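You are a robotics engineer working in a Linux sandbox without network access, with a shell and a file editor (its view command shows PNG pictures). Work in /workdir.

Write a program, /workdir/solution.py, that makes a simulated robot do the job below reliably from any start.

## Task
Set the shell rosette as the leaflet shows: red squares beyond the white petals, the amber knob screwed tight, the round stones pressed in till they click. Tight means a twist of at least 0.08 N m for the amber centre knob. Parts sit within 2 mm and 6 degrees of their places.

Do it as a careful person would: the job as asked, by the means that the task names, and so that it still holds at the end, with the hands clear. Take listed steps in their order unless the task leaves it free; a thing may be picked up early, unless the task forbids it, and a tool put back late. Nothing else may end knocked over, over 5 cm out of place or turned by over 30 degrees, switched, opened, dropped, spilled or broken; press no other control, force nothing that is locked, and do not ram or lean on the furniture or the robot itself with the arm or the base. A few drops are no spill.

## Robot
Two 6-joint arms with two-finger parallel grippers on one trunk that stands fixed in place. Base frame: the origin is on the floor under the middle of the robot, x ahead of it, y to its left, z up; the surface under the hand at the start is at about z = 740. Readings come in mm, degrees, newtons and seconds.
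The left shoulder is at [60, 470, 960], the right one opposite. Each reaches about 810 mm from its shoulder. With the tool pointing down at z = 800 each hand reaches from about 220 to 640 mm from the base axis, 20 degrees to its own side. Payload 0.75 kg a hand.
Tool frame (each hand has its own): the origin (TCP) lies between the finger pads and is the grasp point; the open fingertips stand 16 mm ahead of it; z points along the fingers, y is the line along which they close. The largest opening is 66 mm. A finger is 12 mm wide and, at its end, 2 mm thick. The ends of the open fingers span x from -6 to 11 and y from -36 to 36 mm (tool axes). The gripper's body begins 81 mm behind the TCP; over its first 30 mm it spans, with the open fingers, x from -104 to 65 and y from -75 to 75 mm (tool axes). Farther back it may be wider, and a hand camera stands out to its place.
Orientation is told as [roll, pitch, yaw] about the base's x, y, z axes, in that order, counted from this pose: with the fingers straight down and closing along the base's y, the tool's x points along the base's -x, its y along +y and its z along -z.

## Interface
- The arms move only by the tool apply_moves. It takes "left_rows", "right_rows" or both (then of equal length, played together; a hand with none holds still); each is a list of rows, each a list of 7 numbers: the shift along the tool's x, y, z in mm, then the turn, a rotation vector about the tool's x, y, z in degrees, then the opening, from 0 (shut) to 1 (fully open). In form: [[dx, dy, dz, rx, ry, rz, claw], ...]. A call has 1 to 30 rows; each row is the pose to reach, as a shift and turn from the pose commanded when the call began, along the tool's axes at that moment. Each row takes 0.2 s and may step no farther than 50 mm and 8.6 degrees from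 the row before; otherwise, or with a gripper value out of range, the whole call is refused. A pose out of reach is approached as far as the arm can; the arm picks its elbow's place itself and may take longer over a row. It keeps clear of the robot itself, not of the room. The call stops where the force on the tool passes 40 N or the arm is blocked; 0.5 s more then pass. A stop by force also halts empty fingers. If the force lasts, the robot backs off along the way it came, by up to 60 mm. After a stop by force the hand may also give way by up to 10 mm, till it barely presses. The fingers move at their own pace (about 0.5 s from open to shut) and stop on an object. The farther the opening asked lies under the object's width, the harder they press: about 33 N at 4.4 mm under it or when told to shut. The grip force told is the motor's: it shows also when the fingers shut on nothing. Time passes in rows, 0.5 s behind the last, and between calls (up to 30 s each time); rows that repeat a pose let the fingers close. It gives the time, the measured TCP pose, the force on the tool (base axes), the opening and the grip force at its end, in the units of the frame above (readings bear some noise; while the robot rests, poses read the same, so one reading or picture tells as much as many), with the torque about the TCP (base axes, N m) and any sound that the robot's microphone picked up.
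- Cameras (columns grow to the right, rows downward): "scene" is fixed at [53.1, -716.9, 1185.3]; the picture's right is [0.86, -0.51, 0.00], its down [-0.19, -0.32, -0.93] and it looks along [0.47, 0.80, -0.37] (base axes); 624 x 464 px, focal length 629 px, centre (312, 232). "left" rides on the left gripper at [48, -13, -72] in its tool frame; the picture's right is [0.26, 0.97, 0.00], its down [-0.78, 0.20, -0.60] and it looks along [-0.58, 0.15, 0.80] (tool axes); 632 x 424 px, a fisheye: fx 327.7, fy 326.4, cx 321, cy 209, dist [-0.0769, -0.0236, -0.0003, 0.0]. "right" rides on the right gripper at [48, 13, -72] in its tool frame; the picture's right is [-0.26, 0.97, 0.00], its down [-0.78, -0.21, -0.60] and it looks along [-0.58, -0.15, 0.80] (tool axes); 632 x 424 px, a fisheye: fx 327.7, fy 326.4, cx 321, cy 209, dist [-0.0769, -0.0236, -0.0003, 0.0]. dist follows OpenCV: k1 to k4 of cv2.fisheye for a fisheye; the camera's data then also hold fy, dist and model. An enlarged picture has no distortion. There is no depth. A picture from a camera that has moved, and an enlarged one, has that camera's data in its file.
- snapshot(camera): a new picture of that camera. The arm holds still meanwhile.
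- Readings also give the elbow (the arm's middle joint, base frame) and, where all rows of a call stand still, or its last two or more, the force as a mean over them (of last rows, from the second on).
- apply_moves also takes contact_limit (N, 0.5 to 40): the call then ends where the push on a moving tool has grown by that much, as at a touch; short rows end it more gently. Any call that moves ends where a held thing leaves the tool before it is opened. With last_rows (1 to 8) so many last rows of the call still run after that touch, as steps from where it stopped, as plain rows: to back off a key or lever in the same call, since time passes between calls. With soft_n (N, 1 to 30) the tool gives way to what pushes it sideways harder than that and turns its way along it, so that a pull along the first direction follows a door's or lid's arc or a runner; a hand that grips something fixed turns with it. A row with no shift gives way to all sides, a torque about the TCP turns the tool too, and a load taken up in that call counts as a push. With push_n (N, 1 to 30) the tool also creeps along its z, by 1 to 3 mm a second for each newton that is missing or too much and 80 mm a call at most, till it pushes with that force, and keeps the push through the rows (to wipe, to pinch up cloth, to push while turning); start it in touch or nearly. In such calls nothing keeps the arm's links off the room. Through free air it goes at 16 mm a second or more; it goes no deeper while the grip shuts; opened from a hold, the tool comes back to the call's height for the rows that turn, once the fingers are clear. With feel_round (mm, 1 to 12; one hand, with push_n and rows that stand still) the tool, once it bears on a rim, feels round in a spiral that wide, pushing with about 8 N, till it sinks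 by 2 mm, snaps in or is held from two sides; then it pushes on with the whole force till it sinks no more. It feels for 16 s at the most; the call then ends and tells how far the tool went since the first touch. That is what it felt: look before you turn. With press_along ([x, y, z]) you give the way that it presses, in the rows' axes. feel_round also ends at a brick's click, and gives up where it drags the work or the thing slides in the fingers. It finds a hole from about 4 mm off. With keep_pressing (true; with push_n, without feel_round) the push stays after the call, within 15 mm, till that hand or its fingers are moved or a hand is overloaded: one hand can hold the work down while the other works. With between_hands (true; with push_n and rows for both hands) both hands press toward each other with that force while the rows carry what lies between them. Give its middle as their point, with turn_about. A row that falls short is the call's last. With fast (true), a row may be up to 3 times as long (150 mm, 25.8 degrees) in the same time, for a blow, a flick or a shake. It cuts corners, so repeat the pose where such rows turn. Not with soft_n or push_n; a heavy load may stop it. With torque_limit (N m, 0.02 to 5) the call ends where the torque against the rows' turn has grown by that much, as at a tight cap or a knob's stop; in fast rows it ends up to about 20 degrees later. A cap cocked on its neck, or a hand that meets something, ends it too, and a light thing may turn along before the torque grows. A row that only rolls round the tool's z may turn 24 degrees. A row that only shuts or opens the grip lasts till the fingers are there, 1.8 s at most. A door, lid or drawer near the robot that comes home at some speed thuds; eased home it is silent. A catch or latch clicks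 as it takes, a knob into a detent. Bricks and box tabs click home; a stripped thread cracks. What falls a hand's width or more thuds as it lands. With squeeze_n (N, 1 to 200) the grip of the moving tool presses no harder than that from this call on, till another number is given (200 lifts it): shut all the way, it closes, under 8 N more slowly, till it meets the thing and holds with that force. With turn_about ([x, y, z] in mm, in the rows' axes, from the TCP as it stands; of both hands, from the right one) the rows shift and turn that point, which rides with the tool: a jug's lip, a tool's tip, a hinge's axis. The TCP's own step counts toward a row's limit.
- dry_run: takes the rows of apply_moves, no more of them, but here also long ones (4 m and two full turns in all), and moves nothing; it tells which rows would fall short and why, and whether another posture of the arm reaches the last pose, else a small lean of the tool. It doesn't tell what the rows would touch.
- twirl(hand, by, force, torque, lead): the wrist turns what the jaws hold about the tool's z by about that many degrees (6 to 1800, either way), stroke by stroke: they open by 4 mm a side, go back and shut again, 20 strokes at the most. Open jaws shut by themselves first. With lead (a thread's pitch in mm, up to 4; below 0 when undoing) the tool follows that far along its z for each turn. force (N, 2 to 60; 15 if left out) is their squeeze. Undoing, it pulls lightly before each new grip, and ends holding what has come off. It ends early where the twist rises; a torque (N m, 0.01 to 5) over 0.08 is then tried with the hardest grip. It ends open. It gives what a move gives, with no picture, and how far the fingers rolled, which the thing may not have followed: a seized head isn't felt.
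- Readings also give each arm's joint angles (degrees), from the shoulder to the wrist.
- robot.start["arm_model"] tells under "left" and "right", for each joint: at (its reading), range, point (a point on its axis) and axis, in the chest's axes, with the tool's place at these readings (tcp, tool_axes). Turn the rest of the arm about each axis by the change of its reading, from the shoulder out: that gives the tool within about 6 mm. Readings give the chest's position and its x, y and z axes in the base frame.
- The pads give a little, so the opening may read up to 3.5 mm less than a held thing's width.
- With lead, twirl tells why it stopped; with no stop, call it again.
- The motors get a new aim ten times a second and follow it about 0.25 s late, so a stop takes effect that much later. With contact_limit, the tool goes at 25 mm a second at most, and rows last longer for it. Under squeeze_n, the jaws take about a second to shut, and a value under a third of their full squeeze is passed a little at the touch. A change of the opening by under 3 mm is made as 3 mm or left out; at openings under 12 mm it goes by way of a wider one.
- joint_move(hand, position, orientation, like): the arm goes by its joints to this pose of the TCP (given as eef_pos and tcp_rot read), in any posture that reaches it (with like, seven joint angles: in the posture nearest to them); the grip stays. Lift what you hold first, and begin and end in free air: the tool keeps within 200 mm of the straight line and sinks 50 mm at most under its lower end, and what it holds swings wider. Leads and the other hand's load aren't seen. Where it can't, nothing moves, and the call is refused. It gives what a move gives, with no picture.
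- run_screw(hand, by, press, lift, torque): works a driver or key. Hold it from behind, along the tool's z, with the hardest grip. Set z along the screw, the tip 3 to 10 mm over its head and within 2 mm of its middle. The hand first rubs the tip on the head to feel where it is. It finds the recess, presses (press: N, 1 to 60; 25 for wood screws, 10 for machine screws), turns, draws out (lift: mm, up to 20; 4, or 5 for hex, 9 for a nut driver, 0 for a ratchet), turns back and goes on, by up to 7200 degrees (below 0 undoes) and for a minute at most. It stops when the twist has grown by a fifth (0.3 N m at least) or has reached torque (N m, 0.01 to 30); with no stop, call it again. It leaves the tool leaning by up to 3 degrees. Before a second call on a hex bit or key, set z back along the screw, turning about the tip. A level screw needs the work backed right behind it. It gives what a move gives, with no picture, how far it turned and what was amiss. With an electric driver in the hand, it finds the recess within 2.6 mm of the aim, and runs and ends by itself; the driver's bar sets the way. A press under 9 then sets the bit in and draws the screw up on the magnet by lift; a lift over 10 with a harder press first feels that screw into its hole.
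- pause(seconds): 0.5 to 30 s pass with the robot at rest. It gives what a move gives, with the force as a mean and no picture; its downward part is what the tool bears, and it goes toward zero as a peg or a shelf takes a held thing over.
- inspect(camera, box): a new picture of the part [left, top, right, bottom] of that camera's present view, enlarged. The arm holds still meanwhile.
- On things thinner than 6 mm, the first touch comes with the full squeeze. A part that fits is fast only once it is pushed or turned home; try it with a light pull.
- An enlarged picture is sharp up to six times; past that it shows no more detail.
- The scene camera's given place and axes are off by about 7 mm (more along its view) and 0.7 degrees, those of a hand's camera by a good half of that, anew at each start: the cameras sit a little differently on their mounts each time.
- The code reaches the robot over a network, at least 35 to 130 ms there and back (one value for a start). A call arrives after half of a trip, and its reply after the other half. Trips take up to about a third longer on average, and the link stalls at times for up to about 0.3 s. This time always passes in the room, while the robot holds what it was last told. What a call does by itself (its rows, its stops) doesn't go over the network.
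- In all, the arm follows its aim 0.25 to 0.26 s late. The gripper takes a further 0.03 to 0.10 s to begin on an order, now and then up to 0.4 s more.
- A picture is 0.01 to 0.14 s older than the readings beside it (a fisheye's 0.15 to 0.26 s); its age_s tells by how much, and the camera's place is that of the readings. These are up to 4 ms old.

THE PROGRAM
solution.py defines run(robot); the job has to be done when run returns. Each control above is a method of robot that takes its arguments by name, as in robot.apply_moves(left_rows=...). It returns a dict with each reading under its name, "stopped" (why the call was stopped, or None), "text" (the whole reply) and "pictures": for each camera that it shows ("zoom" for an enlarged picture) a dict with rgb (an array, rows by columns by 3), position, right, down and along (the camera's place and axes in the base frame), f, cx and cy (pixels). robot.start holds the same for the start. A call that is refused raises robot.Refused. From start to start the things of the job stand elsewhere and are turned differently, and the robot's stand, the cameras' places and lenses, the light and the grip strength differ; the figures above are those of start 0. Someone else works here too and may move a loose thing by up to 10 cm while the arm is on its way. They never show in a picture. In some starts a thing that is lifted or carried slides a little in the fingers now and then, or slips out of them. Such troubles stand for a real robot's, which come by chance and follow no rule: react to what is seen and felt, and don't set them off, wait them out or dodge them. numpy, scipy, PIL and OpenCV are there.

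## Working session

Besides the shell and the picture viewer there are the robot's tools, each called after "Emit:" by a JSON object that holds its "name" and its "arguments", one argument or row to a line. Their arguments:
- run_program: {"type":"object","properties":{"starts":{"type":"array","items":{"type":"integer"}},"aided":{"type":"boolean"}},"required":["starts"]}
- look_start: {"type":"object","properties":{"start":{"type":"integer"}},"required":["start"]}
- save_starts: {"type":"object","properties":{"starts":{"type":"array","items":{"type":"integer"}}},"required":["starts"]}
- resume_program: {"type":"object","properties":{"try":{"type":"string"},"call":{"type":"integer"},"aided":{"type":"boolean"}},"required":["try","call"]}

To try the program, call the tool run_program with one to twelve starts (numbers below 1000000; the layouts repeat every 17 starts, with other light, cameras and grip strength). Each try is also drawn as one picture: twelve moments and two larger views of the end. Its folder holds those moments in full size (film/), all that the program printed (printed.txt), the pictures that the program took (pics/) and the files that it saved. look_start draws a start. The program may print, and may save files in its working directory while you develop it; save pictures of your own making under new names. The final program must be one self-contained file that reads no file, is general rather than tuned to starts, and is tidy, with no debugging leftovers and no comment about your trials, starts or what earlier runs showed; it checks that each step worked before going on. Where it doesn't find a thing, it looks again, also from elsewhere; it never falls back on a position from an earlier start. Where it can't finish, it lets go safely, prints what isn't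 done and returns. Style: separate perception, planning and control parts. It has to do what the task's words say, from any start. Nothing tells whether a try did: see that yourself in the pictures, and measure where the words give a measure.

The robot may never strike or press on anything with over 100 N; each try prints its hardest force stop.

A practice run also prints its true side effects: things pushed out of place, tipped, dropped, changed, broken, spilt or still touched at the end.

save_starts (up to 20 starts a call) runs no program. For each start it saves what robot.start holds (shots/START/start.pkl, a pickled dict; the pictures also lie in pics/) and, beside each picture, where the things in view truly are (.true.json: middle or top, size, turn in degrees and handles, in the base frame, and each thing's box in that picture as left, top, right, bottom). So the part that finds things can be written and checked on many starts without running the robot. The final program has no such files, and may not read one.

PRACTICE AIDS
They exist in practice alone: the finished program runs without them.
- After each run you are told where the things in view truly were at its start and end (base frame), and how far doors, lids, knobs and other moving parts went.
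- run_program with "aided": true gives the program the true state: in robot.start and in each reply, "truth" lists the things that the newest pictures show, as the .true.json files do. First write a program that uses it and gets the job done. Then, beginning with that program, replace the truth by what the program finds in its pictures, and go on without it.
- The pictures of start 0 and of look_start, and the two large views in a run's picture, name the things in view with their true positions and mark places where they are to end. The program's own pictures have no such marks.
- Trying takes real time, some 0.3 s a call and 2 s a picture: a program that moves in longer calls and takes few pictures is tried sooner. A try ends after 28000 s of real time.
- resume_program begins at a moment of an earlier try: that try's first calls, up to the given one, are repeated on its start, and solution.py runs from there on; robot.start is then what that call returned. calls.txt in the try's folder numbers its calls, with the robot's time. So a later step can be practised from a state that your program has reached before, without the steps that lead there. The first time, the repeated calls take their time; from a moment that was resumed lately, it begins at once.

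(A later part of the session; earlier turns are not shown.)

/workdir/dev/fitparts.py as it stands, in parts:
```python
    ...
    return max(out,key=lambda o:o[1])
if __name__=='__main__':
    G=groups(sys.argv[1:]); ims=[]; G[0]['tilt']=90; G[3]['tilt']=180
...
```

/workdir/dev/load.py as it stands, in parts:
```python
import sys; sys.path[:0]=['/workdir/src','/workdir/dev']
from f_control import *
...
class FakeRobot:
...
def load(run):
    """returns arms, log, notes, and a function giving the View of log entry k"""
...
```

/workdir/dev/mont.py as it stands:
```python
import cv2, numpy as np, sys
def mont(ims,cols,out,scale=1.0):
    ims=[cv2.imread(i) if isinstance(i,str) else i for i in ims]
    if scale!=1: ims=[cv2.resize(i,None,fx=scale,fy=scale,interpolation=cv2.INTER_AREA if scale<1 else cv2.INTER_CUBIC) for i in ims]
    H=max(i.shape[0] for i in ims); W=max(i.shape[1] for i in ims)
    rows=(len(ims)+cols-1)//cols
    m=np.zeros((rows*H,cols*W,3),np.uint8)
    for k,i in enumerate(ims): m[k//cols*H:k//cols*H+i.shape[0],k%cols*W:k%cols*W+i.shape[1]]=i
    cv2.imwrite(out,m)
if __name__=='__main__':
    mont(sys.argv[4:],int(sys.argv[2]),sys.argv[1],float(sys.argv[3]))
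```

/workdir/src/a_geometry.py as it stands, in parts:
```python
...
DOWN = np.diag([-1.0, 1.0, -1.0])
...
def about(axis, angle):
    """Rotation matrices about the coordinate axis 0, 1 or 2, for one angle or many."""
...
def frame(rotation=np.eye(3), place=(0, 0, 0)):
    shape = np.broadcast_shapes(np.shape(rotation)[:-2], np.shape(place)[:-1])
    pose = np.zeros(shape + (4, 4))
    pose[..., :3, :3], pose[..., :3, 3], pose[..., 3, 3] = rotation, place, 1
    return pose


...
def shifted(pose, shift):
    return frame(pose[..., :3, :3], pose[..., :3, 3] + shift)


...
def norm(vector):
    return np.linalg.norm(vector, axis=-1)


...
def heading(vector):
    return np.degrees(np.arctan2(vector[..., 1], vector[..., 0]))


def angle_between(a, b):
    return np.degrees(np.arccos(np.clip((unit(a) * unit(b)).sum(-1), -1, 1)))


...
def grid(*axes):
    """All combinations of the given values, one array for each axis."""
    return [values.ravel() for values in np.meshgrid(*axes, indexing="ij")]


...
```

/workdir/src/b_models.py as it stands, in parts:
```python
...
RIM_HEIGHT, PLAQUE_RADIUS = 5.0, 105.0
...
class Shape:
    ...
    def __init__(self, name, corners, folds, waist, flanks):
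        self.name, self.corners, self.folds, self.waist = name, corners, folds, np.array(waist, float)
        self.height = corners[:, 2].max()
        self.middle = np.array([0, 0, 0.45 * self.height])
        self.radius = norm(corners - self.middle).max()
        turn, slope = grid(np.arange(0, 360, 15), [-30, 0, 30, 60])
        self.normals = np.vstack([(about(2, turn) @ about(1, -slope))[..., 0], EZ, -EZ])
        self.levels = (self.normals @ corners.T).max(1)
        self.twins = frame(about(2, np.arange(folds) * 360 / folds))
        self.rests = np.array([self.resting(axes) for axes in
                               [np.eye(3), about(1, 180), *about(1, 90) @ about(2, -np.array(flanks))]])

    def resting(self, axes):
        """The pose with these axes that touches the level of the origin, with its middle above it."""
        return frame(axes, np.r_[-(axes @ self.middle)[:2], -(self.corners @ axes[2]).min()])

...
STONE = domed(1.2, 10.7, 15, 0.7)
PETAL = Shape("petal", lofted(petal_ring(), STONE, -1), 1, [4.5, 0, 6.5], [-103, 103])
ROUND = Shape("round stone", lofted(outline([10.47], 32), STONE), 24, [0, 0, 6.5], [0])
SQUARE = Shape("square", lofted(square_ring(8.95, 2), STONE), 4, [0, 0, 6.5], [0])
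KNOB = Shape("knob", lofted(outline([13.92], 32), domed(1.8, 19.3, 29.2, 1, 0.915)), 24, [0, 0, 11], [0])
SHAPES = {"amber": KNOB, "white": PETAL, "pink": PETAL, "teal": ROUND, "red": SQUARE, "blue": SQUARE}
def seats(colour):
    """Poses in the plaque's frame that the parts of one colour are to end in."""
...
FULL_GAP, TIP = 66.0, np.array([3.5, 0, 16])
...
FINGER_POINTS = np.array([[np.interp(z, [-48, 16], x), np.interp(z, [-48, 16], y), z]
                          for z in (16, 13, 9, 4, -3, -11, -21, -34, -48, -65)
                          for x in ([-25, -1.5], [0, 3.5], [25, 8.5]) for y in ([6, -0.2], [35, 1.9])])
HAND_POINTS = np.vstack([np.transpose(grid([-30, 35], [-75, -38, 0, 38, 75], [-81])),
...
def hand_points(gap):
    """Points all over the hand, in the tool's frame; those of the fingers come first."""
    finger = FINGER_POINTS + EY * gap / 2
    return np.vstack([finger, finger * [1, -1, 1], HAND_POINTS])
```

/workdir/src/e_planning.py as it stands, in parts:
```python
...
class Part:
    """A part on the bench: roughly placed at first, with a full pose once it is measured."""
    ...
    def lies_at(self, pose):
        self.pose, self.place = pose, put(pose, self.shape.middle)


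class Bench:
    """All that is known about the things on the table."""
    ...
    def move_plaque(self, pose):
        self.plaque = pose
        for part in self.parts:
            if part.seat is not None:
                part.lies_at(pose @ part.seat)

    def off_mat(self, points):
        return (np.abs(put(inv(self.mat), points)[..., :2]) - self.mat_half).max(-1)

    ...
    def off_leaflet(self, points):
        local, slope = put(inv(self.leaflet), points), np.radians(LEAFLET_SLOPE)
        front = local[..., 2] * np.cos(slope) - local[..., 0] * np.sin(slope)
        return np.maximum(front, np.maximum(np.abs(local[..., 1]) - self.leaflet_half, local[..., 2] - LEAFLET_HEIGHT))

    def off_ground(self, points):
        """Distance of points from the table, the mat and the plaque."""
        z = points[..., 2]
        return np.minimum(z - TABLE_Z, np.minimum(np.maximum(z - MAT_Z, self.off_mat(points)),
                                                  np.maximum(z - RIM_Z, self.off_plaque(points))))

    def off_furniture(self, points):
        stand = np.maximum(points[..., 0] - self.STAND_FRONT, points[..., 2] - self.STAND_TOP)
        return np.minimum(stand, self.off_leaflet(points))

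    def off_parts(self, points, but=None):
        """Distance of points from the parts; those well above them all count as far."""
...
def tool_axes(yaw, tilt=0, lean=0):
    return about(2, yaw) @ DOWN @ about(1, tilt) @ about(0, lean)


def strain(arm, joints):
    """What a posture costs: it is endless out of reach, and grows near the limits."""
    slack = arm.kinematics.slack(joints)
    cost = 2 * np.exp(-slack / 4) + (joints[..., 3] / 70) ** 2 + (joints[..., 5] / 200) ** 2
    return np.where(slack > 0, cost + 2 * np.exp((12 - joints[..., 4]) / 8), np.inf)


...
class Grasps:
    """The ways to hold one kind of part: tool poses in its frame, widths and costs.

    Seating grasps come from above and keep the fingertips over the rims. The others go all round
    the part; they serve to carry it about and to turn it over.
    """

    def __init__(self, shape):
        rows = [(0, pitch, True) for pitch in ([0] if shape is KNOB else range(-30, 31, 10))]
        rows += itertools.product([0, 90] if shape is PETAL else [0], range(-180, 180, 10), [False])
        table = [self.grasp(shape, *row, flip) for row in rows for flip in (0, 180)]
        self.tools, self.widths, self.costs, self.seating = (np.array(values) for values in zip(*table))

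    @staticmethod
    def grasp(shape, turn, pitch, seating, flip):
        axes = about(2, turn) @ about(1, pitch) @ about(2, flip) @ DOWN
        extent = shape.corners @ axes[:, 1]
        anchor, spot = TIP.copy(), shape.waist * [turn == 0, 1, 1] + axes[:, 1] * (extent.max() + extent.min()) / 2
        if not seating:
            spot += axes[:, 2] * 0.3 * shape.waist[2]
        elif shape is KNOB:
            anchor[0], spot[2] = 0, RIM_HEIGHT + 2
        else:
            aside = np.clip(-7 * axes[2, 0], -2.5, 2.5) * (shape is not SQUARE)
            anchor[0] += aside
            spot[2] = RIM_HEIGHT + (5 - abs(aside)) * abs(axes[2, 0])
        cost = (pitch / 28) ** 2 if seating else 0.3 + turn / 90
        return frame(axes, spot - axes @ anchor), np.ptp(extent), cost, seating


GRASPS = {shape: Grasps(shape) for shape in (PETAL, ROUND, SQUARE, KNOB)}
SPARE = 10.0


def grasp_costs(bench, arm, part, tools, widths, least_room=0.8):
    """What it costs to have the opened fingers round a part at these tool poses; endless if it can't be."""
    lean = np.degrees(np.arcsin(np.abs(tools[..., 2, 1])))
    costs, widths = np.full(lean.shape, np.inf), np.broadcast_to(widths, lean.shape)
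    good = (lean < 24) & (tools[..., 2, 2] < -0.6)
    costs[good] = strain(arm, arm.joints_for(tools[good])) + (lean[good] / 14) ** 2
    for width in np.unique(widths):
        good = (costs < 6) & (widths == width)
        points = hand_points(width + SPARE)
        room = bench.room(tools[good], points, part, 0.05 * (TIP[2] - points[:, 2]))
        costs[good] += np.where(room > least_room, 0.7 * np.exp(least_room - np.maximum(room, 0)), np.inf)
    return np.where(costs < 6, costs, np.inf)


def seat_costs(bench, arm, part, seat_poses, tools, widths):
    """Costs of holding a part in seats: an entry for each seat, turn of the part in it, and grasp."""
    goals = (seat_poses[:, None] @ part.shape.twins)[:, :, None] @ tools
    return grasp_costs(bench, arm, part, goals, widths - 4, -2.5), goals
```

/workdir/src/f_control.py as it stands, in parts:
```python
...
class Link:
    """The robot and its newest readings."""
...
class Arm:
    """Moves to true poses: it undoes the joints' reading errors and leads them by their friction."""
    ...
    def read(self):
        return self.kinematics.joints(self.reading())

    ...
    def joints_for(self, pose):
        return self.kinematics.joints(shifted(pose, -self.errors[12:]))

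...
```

```bash
cd /workdir; python3 - <<'E'
s=open('src/e_planning.py').read()
a=s.index('def seat_costs')
s=s[:a]+'''def free_spots(bench, part, swept, count=22):
    """Well spread places on the mat where a part could be put down, off the plaque's coming way."""
    x, y = grid(*(np.arange(28 - half, half - 27, 12) for half in bench.mat_half))
    spots = put(bench.mat, np.c_[x, y, 0 * x])
    room = np.minimum(bench.off_parts(spots + 8 * EZ, part), swept_distance(bench, swept, spots) - 8)
    room = np.minimum(room - part.shape.radius, bench.off_furniture(spots) - 70)
    chosen = []
    while len(chosen) < count and room.max() > 8:
        chosen.append(spots[np.argmax(np.where(room > 8, np.minimum(room, 40) - spots[:, 0] / 25, -np.inf))])
        room[norm(spots - chosen[-1]) < 40] = 0
    return np.array(chosen).reshape(-1, 3)


def swept_distance(bench, shift, points):
    """Distance of points from all that the plaque passes over when it is shifted."""
    away = (points - bench.plaque[:3, 3])[..., :2]
    share = np.clip((away * shift[..., :2]).sum(-1) / (norm(shift) ** 2 + 1e-9), 0, 1)
    return norm(away - share[..., None] * shift[..., :2]) - PLAQUE_RADIUS


def eased(shape, poses, tools):
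    """Tool poses for putting a part down, and their costs.

    Where the hand would have to lie too low, the part is let go a little tipped and falls the rest.
    """
    tools = poses[..., None, :, :] @ tools
    tilt = np.degrees(np.arctan2(tools[..., 2, 0], -tools[..., 2, 2]))
    tipping = np.clip(tilt, -41, 34) - tilt
    limit = np.where(poses[..., None, 2, 2] > 0.9, 22, 16)
    for index in zip(*np.nonzero((tipping != 0) & (np.abs(tipping) <= limit))):
        pose = poses[index[:-1]]
        tipped = shape.resting(rot(tipping[index] * tools[index][:3, 1]) @ pose[:3, :3])
        tools[index] = shifted(tipped, np.r_[put(pose, shape.middle)[:2], MAT_Z]) @ inv(pose) @ tools[index]
    return tools, np.where(np.abs(tipping) <= limit, np.abs(tipping) / 25, np.inf)


class Move:
    """One pick and place: the arm, the tool's pose in the part's frame, and where the part goes."""

    def __init__(self, arm, grasp, width):
        self.arm, self.grasp, self.width = arm, grasp, width
        self.seat = self.drop = None


def plan_move(bench, arms, part, free_seats, swept=np.zeros(3), roughly=False):
    """The first move of the cheapest chain that brings a part to one of some seats, or None.

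    The part may be put down on the mat on its way: to turn it over, or to pass it to the other
    hand. Without seats, it is only taken to a free spot.
    """
    shape = part.shape
    grasps = Grasps(shape, part.pose) if roughly else GRASPS[shape]
    twins = shape.twins[:1] if roughly else shape.twins

    def costs(tools, spare=0, least_room=0.8):
        return np.array([grasp_costs(bench, arm, part, tools, grasps.widths + spare, least_room) for arm in arms])

    picks = costs((part.pose @ twins)[:, None] @ grasps.tools) + grasps.costs
    if not np.isfinite(picks).any():
        return None
    ends = (np.reshape(free_seats, (-1, 1, 4, 4)) @ twins).reshape(-1, 4, 4)
    seatings = costs((bench.plaque @ ends)[:, None] @ grasps.tools, -4, -2) + np.where(grasps.seating, 0, np.inf)
    finish = held = seatings.min(1, initial=np.inf)
    if (picks.min(1) + finish).min() > 4.5:
        spots = free_spots(bench, part, swept)
        rests = shape.resting(part.pose[:3, :3])[None] if roughly else shape.rests
        yaws = np.arange(0, 360, 30)
        poses = frame(about(2, yaws), spots[:, None, None]) @ rests[:, None]
        drop_tools, drops = eased(shape, poses, grasps.tools)
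        drops = drops + costs(drop_tools) + norm(spots - part.place)[:, None, None, None] / 400
        if len(ends):
            repicks = costs(poses[..., None, :, :] @ grasps.tools) + grasps.costs + 3
            for _ in range(4):
                lying = (repicks + held[:, None, None, None]).min((0, -1))
                for shift in range(0, len(yaws), max(1, len(yaws) // shape.folds)):
                    lying[:, :2] = np.minimum(lying[:, :2], np.roll(lying[:, :2], shift, -1))
                totals = drops + lying[..., None]
                held = np.minimum(finish, totals.min((1, 2, 3), initial=np.inf))
        else:
            totals, held = drops, drops.min((1, 2, 3), initial=np.inf)
    chains = picks + held[:, None]
    hand, twin, way = np.unravel_index(chains.argmin(), chains.shape)
    if not np.isfinite(chains.min()):
        return None
    move = Move(arms[hand], twins[twin] @ grasps.tools[way], grasps.widths[way])
    if finish[hand, way] <= held[hand, way]:
        move.seat = ends[seatings[hand, :, way].argmin()] @ inv(twins[twin])
    else:
        options = totals[hand, ..., way]
        move.drop = drop_tools[..., way, :, :][np.unravel_index(options.argmin(), options.shape)]
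    return move


def plan_station(bench, arms, parts):
    """The shift of the plaque that brings it into one arm's easy reach for the given parts."""
    x, y = grid(np.arange(-200, 101, 8), np.arange(-280, 281, 8))
    shifts = np.c_[x, y, 0 * x]
    places, length = bench.plaque[:3, 3] + shifts, norm(shifts)
    costs = np.where(length > 0, 1.2 + length / 120, 0)
    for part in bench.parts:
        if part.seat is None:
            costs += 1.3 * (swept_distance(bench, shifts, part.place) < part.shape.radius + 4) * (length > 0)
    costs[(bench.off_mat(places) > -MAT_HOLD) & (length > 0)] = np.inf
    costs[(bench.off_leaflet(places) < PLAQUE_RADIUS + 25) & (length > 0)] = np.inf
    options = []
    for arm in arms:
        passed = sum(norm((part.place - arm.kinematics.shoulder)[:2]) > 650 for part in parts)
        reach = norm((places - arm.kinematics.shoulder)[:, :2]) + 6 * (length > 0)
        options.append(costs + passed + np.maximum(reach - STATION_REACH, 0))
    return shifts[np.min(options, 0).argmin()]


def plan_drag(bench, arms, shift, knob):
    """The arm and the tool's pose for dragging the plaque by its knob, or else by its stud; or None."""
    heights, width = ([10, 13, 15], 28) if knob else ([2.5], 6)
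    yaw, tilt, height = grid(np.arange(0, 360, 7.5), np.arange(-40, 41, 5), heights)
    axes = tool_axes(yaw, tilt)
    anchors = TIP + np.clip(-7 * axes[:, 2, :1], -2.5, 2.5) * EX
    tools = frame(axes, bench.plaque[:3, 3] + (height[:, None] - RIM_HEIGHT) * EZ - (axes @ anchors[..., None])[..., 0])
    costs, start = np.array([(tilt / 30) ** 2 + height / 10] * len(arms)), bench.plaque
    for share in (0, 0.5, 1):
        bench.move_plaque(shifted(start, share * shift))
        costs += [grasp_costs(bench, arm, knob, shifted(tools, share * shift), width - 3 * bool(knob),
                              0.5 if knob else -4.2) / 2 for arm in arms]
    bench.move_plaque(start)
    hand, best = np.unravel_index(costs.argmin(), costs.shape)
    return Move(arms[hand], inv(start) @ tools[best], width) if np.isfinite(costs.min()) else None
'''
a=s.index('    def __init__(self, shape):\n        rows'); b=s.index('    @staticmethod')
s=s[:a]+'''    def __init__(self, shape, askew=None):
        if askew is None:
            rows = [(0, pitch, True) for pitch in ([0] if shape is KNOB else range(-30, 31, 10))]
            rows += itertools.product([0, 90] if shape is PETAL else [0], range(-180, 180, 10), [False])
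            table = [self.grasp(shape, *row, flip) for row in rows for flip in (0, 180)]
        else:
            rows = itertools.product(range(0, 360, 15), range(-30, 31, 15), (4, 1, -2))
            table = [self.rough_grasp(shape, askew, *row) for row in rows]
        self.tools, self.widths, self.costs, self.seating = (np.array(values) for values in zip(*table))

    @staticmethod
    def rough_grasp(shape, pose, yaw, tilt, depth):
        """A grasp with level fingers across a part that lies askew."""
        axes = pose[:3, :3].T @ tool_axes(yaw, tilt)
        extent = (shape.corners - shape.middle) @ axes[:, 1]
        spot = shape.middle + axes[:, 1] * (extent.max() + extent.min()) / 2 - depth * pose[2, :3]
        cost = np.ptp(extent) / 3 + (tilt / 30) ** 2 - depth / 4
        return frame(axes, spot - axes @ TIP), np.ceil(np.ptp(extent)), cost, False

'''+s[b:]
s=s.replace("SPARE = 10.0\n","SPARE, MAT_HOLD, STATION_REACH = 10.0, 90.0, 578.0\n")
s=s.replace("0.7 * np.exp(least_room - np.maximum(room, 0))","0.7 * np.exp(np.minimum(least_room - room, 0) / 1.5)")
s=s.replace('''    the part; they serve to carry it about and to turn it over.
''','''    the part; they serve to carry it about and to turn it over. For a part that lies askew, given
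    its pose, there are rough grasps instead.
''')
open('src/e_planning.py','w').write(s)
E
cat > dev/tplan.py <<'E'
import sys,time,json; sys.path[:0]=['/workdir/dev']
from load import *
def truth_bench(k):
    st=pickle.load(open(f'/workdir/shots/{k}/start.pkl','rb')); link=Link(FakeRobot(st)); arms=[Arm(link,h) for h in ('left','right')]
    T=json.load(open(f'/workdir/shots/{k}/pics/000_scene.true.json')); T=T if isinstance(T,list) else T['things']; b=Bench()
    for t in T:
        c=np.array(t['centre'],float)
        if 'plaque' in t['name']:
            b.plaque=frame(place=[*c[:2],RIM_Z]); b.mat=frame(place=[c[0]-50,c[1],750]); b.mat_half=np.array([160,310.]); b.leaflet=frame(place=[c[0]+170,c[1],740]); b.leaflet_half=210
        elif t['name'].split()[0] in SHAPES:
            p=Part(t['name'].split()[0],c); p.true=frame(about(2,t['yaw']),[*c[:2],t['foot_top_z'][0]]); b.parts.append(p)
    return b,arms
def show(m):
    if m is None: return None
    tl=lambda T: round(np.degrees(np.arctan2(T[2,0],-T[2,2])))
    return m.arm.name,'pick tilt',tl(part.pose@m.grasp),round(m.width),('seat',heading(m.seat[:3,3]).round(),tl(b.plaque@m.seat@m.grasp)) if m.seat is not None else ('drop',tl(m.drop),put(m.drop@inv(m.grasp),part.shape.middle).round(),angle_between((m.drop@inv(m.grasp))[:3,2],EZ).round())
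if __name__=='__main__':
  for k in range(17):
    b,arms=truth_bench(k); out=[]
    for cols in (('white','pink'),('red','blue')):
        s=plan_station(b,arms,[p for p in b.parts if p.colour in cols]); n=sum(swept_distance(b,s,p.place)<p.shape.radius+4 for p in b.parts if p.seat is None)
        d=plan_drag(b,arms,s,None) if s.any() else None
        b.plaque=shifted(b.plaque,s); out+=[s[:2],'clear',n,d and (d.arm.name,round(np.degrees(np.arctan2(d.grasp[2,0],-d.grasp[2,2])))),[round(norm((b.plaque[:3,3]-a.kinematics.shoulder)[:2])) for a in arms]]
        b.parts=[p for p in b.parts if p.colour not in cols]
    print(k,*out)
  b,arms=truth_bench(5)
  for part in b.parts[:9:2]+b.parts[-1:]:
    for way in range(3):
        part.lies_at(part.true@part.shape.rests[way]); t=time.time(); print(part.colour,way,part.place.round(),show(plan_move(b,arms,part,seats(part.colour))),round(time.time()-t,1))
E
python3 dev/tplan.py
```

```text
0 [-24  24] clear 0 ('left', -10) [571, 661] [-64 -64] clear 1 ('left', -5) [579, 571]
1 [-96  64] clear 2 ('right', -20) [569, 633] [  8 -88] clear 1 ('right', -15) [643, 570]
2 [-104   56] clear 1 ('right', -30) [571, 655] [-16 -96] clear 1 ('left', -15) [634, 570]
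3 [-48  64] clear 0 ('left', -20) [569, 740] [0 0] clear 0 None [569, 740]
4 [-40  32] clear 0 ('left', -15) [567, 647] [-32 -72] clear 0 ('left', -10) [603, 571]
5 [0 0] clear 0 None [542, 730] [0 0] clear 0 None [542, 730]
6 [0 0] clear 0 None [542, 730] [-120 -112] clear 1 ('left', 0) [545, 570]
7 [-120  -24] clear 1 ('left', -20) [570, 611] [  0 -56] clear 1 ('right', -10) [614, 567]
8 [-32  32] clear 0 ('left', -15) [571, 716] [ -80 -120] clear 1 ('left', -10) [605, 572]
9 [-40  32] clear 0 ('left', -15) [568, 652] [-48 -64] clear 1 ('left', -5) [588, 572]
10 [0 0] clear 0 None [575, 690] [0 0] clear 0 None [575, 690]
11 [-8  8] clear 0 ('left', -5) [570, 700] [-88 -96] clear 2 ('left', -5) [584, 571]
12 [-104  104] clear 3 ('right', -35) [569, 691] [0 0] clear 2 None [569, 691]
13 [-32  24] clear 0 ('left', -10) [571, 650] [-56 -56] clear 0 ('left', -5) [580, 571]
14 [-40  16] clear 0 ('left', -10) [572, 709] [ -80 -112] clear 1 ('left', -10) [601, 571]
15 [-56  88] clear 2 ('right', -20) [571, 644] [   8 -104] clear 0 ('right', -20) [657, 570]
16 [-96  48] clear 2 ('right', -25) [571, 633] [-24 -64] clear 2 ('left', -10) [606, 567]
white 0 [455. 376. 757.] ('left', 'pick tilt', 0, 22, ('seat', np.float64(-120.0), 0)) 0.0
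white 1 [455. 376. 758.] None 7.2
white 2 [455. 376. 760.] None 7.2
pink 0 [359. 319. 757.] ('left', 'pick tilt', 0, 22, ('seat', np.float64(180.0), 0)) 0.0
pink 1 [359. 319. 758.] None 7.2
pink 2 [359. 319. 760.] None 7.2
white 0 [360. 390. 757.] ('left', 'pick tilt', 10, 22, ('seat', np.float64(120.0), 10)) 0.0
white 1 [360. 390. 758.] None 7.0
white 2 [360. 390. 760.] None 7.3
pink 0 [552. 335. 757.] ('left', 'pick tilt', 0, 22, ('seat', np.float64(180.0), 0)) 0.0
pink 1 [552. 335. 758.] None 7.0
pink 2 [552. 335. 760.] None 7.1
white 0 [613. 355. 747.] ('left', 'pick tilt', -20, 22, ('seat', np.float64(120.0), -20)) 0.0
white 1 [613. 355. 748.] None 7.1
white 2 [613. 355. 750.] None 0.0
teal 0 [269. 171. 745.] None 0.1
teal 1 [269. 171. 746.] None 0.0
teal 2 [269. 171. 748.] None 0.0
```

```bash
cd /workdir; python3 - <<'E'
s=open('src/e_planning.py').read()
a=s.index('def eased'); b=s.index('class Move')
s=s[:a]+'''def eased(shape, rest, grasp):
    """The tool's pose for putting a part down in one of its ways of resting, and what that costs.

    Where the hand would have to lie too low, the part is let go a little tipped and falls the rest.
    """
    tool = rest @ grasp
    tilt = np.degrees(np.arctan2(tool[2, 0], -tool[2, 2]))
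    tipping = np.clip(tilt, -41, 34) - tilt
    if abs(tipping) > (22 if rest[2, 2] > 0.9 else 16):
        return tool, np.inf
    return shape.resting(rot(tipping * tool[:3, 1]) @ rest[:3, :3]) @ grasp, abs(tipping) / 25


'''+s[b:]
s=s.replace('''        poses = frame(about(2, yaws), spots[:, None, None]) @ rests[:, None]
        drop_tools, drops = eased(shape, poses, grasps.tools)
        drops = drops + costs(drop_tools) + norm(spots - part.place)[:, None, None, None] / 400
''','''        places = frame(about(2, yaws), spots[:, None, None])[..., None, :, :]
        easings = [[eased(shape, rest, grasp) for grasp in grasps.tools] for rest in rests]
        drop_tools, tippings = (np.array([[entry[k] for entry in row] for row in easings])[:, None] for k in (0, 1))
        drop_tools = places @ drop_tools
        drops = costs(drop_tools) + tippings + norm(spots - part.place)[:, None, None, None] / 400
''').replace("repicks = costs(poses[..., None, :, :] @ grasps.tools) + grasps.costs + 3","repicks = np.where(tippings > 0, np.inf, drops) + grasps.costs + 3")
open('src/e_planning.py','w').write(s)
E
python3 - <<'E'
import sys; sys.path[:0]=['/workdir/dev']
from tplan import *
b,arms=truth_bench(5); part=b.parts[2]; G=GRASPS[PETAL]
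for way in (1,2):
    part.lies_at(part.true@part.shape.rests[way]); T=part.pose@G.tools
    c=grasp_costs(b,arms[0],part,T,G.widths)
    for i in range(len(T)):
        if T[i,2,2]<-.6 and G.widths[i]>30:
            P=hand_points(G.widths[i]+10); W=put(T[i],P); r=b.off_ground(W)-0.05*(16-P[:,2])
            print(way,i,np.degrees(np.arctan2(T[i,2,0],-T[i,2,2])).round(),c[i].round(2),strain(arms[0],arms[0].joints_for(T[i])).round(2),r.min().round(1),P[r.argmin()])
E
```

```text
1 86 0.0 1.35 1.34 6.5 [-1.5  24.74 16.  ]
1 87 -0.0 0.14 0.12 6.5 [-1.5  24.74 16.  ]
1 88 10.0 1.52 1.49 5.7 [-1.5  24.74 16.  ]
1 89 -10.0 0.84 0.81 5.7 [ 8.5  24.74 16.  ]
1 90 20.0 inf inf 4.9 [-1.5  24.74 16.  ]
1 91 -20.0 inf inf 4.9 [ 8.5  24.74 16.  ]
1 92 30.0 5.55 5.4 4.3 [-1.5  24.74 16.  ]
1 93 -30.0 inf 6.18 4.3 [ 8.5  24.74 16.  ]
1 94 40.0 inf 4.56 3.8 [-1.5  24.74 16.  ]
1 95 -40.0 inf inf 3.8 [ 8.5  24.74 16.  ]
1 96 50.0 inf 4.66 -7.6 [-104.  -25.  -81.]
1 97 -50.0 inf inf 3.4 [ 8.5  24.74 16.  ]
1 148 -50.0 inf inf 3.4 [ 8.5  24.74 16.  ]
1 149 50.0 inf 0.09 -17.6 [-104.  -25.  -81.]
1 150 -40.0 inf inf 3.8 [ 8.5  24.74 16.  ]
1 151 40.0 0.13 0.03 3.8 [-1.5  24.74 16.  ]
1 152 -30.0 inf inf 4.3 [ 8.5  24.74 16.  ]
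1 153 30.0 0.08 0.01 4.3 [-1.5  24.74 16.  ]
1 154 -20.0 inf inf 4.9 [ 8.5  24.74 16.  ]
1 155 20.0 0.06 0.01 4.9 [-1.5  24.74 16.  ]
1 156 -10.0 2.39 2.36 5.7 [ 8.5  24.74 16.  ]
1 157 10.0 0.05 0.03 5.7 [-1.5  24.74 16.  ]
2 130 -50.0 inf inf -0.9 [ 8.5  26.84 16.  ]
2 131 50.0 inf 0.42 -21.1 [-104.  -25.  -81.]
2 132 -40.0 inf 2.78 -0.5 [ 8.5  26.84 16.  ]
2 133 40.0 inf 0.41 -0.5 [ -1.5  -26.84  16.  ]
2 134 -30.0 inf 1.78 0.0 [ 8.5  26.84 16.  ]
2 135 30.0 inf 0.41 0.0 [ -1.5  -26.84  16.  ]
2 136 -20.0 inf 1.21 0.6 [ 8.5  26.84 16.  ]
2 137 20.0 inf 0.43 0.6 [ -1.5  -26.84  16.  ]
2 138 -10.0 2.49 1.15 1.4 [ 8.5  26.84 16.  ]
2 139 10.0 1.95 0.61 1.4 [ -1.5  -26.84  16.  ]
2 140 0.0 3.16 2.02 2.2 [-1.5  26.84 16.  ]
2 141 0.0 2.76 1.62 2.2 [ -1.5  -26.84  16.  ]
2 142 10.0 4.23 2.89 1.4 [-1.5  26.84 16.  ]
2 143 -10.0 4.35 3.01 1.4 [  8.5  -26.84  16.  ]
2 144 20.0 inf 1.61 0.6 [-1.5  26.84 16.  ]
2 145 -20.0 inf 2.12 0.6 [  8.5  -26.84  16.  ]
2 146 30.0 inf 1.26 0.0 [-1.5  26.84 16.  ]
2 147 -30.0 inf 2.3 0.0 [  8.5  -26.84  16.  ]
2 148 40.0 inf 1.19 -0.5 [-1.5  26.84 16.  ]
2 149 -40.0 inf inf -0.5 [  8.5  -26.84  16.  ]
2 150 50.0 inf 1.15 -11.1 [-104.   25.  -81.]
2 151 -50.0 inf inf -0.9 [  8.5  -26.84  16.  ]
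```

```bash
cd /workdir; python3 - <<'E'
s=open('src/e_planning.py').read()
a=s.index('    @staticmethod\n    def grasp('); b=s.index('GRASPS =')
s=s[:a]+'''    @staticmethod
    def grasp(shape, turn, pitch, seating, flip):
        axes = about(2, turn) @ about(1, pitch) @ about(2, flip) @ DOWN
        extent = shape.corners @ axes[:, 1]
        touches = np.array([shape.corners[np.abs(extent - end) < 0.01].mean(0) for end in (extent.min(), extent.max())])
        anchor, spot = TIP.copy(), np.r_[touches.mean(0)[:2], shape.waist]
        if not seating:
            spot += axes[:, 2] * (0.28 * shape.waist + np.ptp(touches @ axes[:, 2]) / 2)
        elif shape is KNOB:
            anchor[0], spot[2] = 0, RIM_HEIGHT + 2
        else:
            aside = np.clip(-7 * axes[2, 0], -2.5, 2.5) * (shape is not SQUARE)
            anchor[0] += aside
            spot[2] = RIM_HEIGHT + (5 - abs(aside)) * abs(axes[2, 0])
        cost = (pitch / 28) ** 2 if seating else 0.3 + (turn > 0)
        return frame(axes, spot - axes @ anchor), round(np.ptp(extent), 1), cost, seating


'''+s[b:]
s=s.replace("[0, 90] if shape is PETAL","[0, 77, 103] if shape is PETAL")
s=s.replace("good = (lean < 24) & (tools[..., 2, 2] < -0.6)","good = (lean < most_lean) & (tools[..., 2, 2] < -0.67)").replace("widths, least_room=0.8):\n    \"\"\"What","widths, least_room=0.8, most_lean=5):\n    \"\"\"What")
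s=s.replace('''    def costs(tools, spare=0, least_room=0.8):
        return np.array([grasp_costs(bench, arm, part, tools, grasps.widths + spare, least_room) for arm in arms])

    picks = costs((part.pose @ twins)[:, None] @ grasps.tools) + grasps.costs''','''    def costs(tools, spare=0, **limits):
        return np.array([grasp_costs(bench, arm, part, tools, grasps.widths + spare, **limits) for arm in arms])

    picks = costs((part.pose @ twins)[:, None] @ grasps.tools, most_lean=22) + grasps.costs''').replace("@ grasps.tools, -4, -2)","@ grasps.tools, -4, least_room=-2)")
s=s.replace("options.append(costs + passed +","options.append(costs + 1.3 * passed +")
open('src/e_planning.py','w').write(s)
s=open('src/b_models.py').read()
s=s.replace("self.name, self.corners, self.folds, self.waist = name, corners, folds, np.array(waist, float)","self.name, self.corners, self.folds, self.waist = name, corners, folds, waist")
s=s.replace("[4.5, 0, 6.5]","6.5").replace("[0, 0, 6.5]","6.5").replace("[0, 0, 11]","11")
s=s.replace("for z in (16, 13, 9, 4, -3, -11, -21, -34, -48, -65)\n                          for x in ([-25, -1.5], [0, 3.5], [25, 8.5])","for z in (16, 11, 4, -6, -22, -48)\n                          for x in ([-25, -1.5], [0, 3.5], [25, 8.5])")
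open('src/b_models.py','w').write(s)
s=open('dev/tplan.py').read()
s=s.replace("for k in range(17):","for k in range(0):").replace("b.parts[:9:2]+b.parts[-1:]","b.parts[2:15:2]").replace("t['foot_top_z'][0]","750 if c[2]>752 else 740")
open('dev/tplan.py','w').write(s)
E
python3 dev/tplan.py; python3 -c "
import sys; sys.path[:0]=['/workdir/dev']
from load import *
print(GRASPS[PETAL].tools[[6,14+36,14+72+36]][:,:3,3],np.unique(GRASPS[PETAL].widths),GRASPS[ROUND].tools[6],GRASPS[SQUARE].tools[6])"
```

```text
pink 0 [359. 319. 757.] ('left', 'pick tilt', 0, 22, ('seat', np.float64(180.0), 0)) 0.0
pink 1 [359. 319. 758.] ('left', 'pick tilt', 40, 39, ('drop', -41, array([382., 277., 761.]), np.float64(99.0))) 3.3
pink 2 [359. 319. 760.] ('left', 'pick tilt', -40, 39, ('drop', 34, array([346., 301., 759.]), np.float64(16.0))) 2.8
white 0 [360. 390. 757.] ('left', 'pick tilt', 10, 22, ('seat', np.float64(120.0), 10)) 0.0
white 1 [360. 390. 758.] ('left', 'pick tilt', 40, 39, ('drop', -41, array([382., 409., 761.]), np.float64(99.0))) 3.0
white 2 [360. 390. 760.] ('left', 'pick tilt', 40, 39, ('drop', -41, array([382., 409., 758.]), np.float64(9.0))) 3.2
pink 0 [552. 335. 757.] ('left', 'pick tilt', 0, 22, ('seat', np.float64(180.0), 0)) 0.0
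pink 1 [552. 335. 758.] ('left', 'pick tilt', -40, 39, ('drop', 34, array([538., 337., 761.]), np.float64(106.0))) 3.0
pink 2 [552. 335. 760.] ('left', 'pick tilt', 30, 39, ('drop', -41, array([538., 337., 759.]), np.float64(19.0))) 3.0
white 0 [613. 355. 747.] ('left', 'pick tilt', -20, 22, ('seat', np.float64(120.0), -20)) 0.0
white 1 [613. 355. 748.] ('left', 'pick tilt', -40, 39, ('drop', 34, array([526., 409., 761.]), np.float64(106.0))) 2.9
white 2 [613. 355. 750.] None 0.0
pink 0 [465. 307. 757.] ('left', 'pick tilt', 0, 22, ('seat', np.float64(180.0), 0)) 0.0
pink 1 [465. 307. 758.] ('left', 'pick tilt', 40, 39, ('drop', -41, array([478., 301., 761.]), np.float64(99.0))) 3.2
pink 2 [465. 307. 760.] ('left', 'pick tilt', 40, 39, ('drop', -41, array([478., 301., 758.]), np.float64(9.0))) 2.9
teal 0 [265. 299. 747.] None 0.0
teal 1 [265. 299. 748.] None 0.0
teal 2 [265. 299. 750.] ('left', 'pick tilt', 20, 21, ('drop', 20, array([298., 277., 760.]), np.float64(90.0))) 1.4
teal 0 [269. 171. 747.] None 0.0
teal 1 [269. 171. 748.] None 0.0
teal 2 [269. 171. 750.] None 0.0
[[ 9.87  0.   21.  ]
 [ 9.87  0.   20.68]
 [-0.26  2.5  20.68]] [22.3 39.2] [[-1.   0.   0.   3.5]
 [ 0.   1.   0.   0. ]
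 [ 0.   0.  -1.  21. ]
 [ 0.   0.   0.   1. ]] [[-1.   0.   0.   3.5]
 [ 0.   1.   0.  -0. ]
 [ 0.   0.  -1.  21. ]
 [ 0.   0.   0.   1. ]]
```

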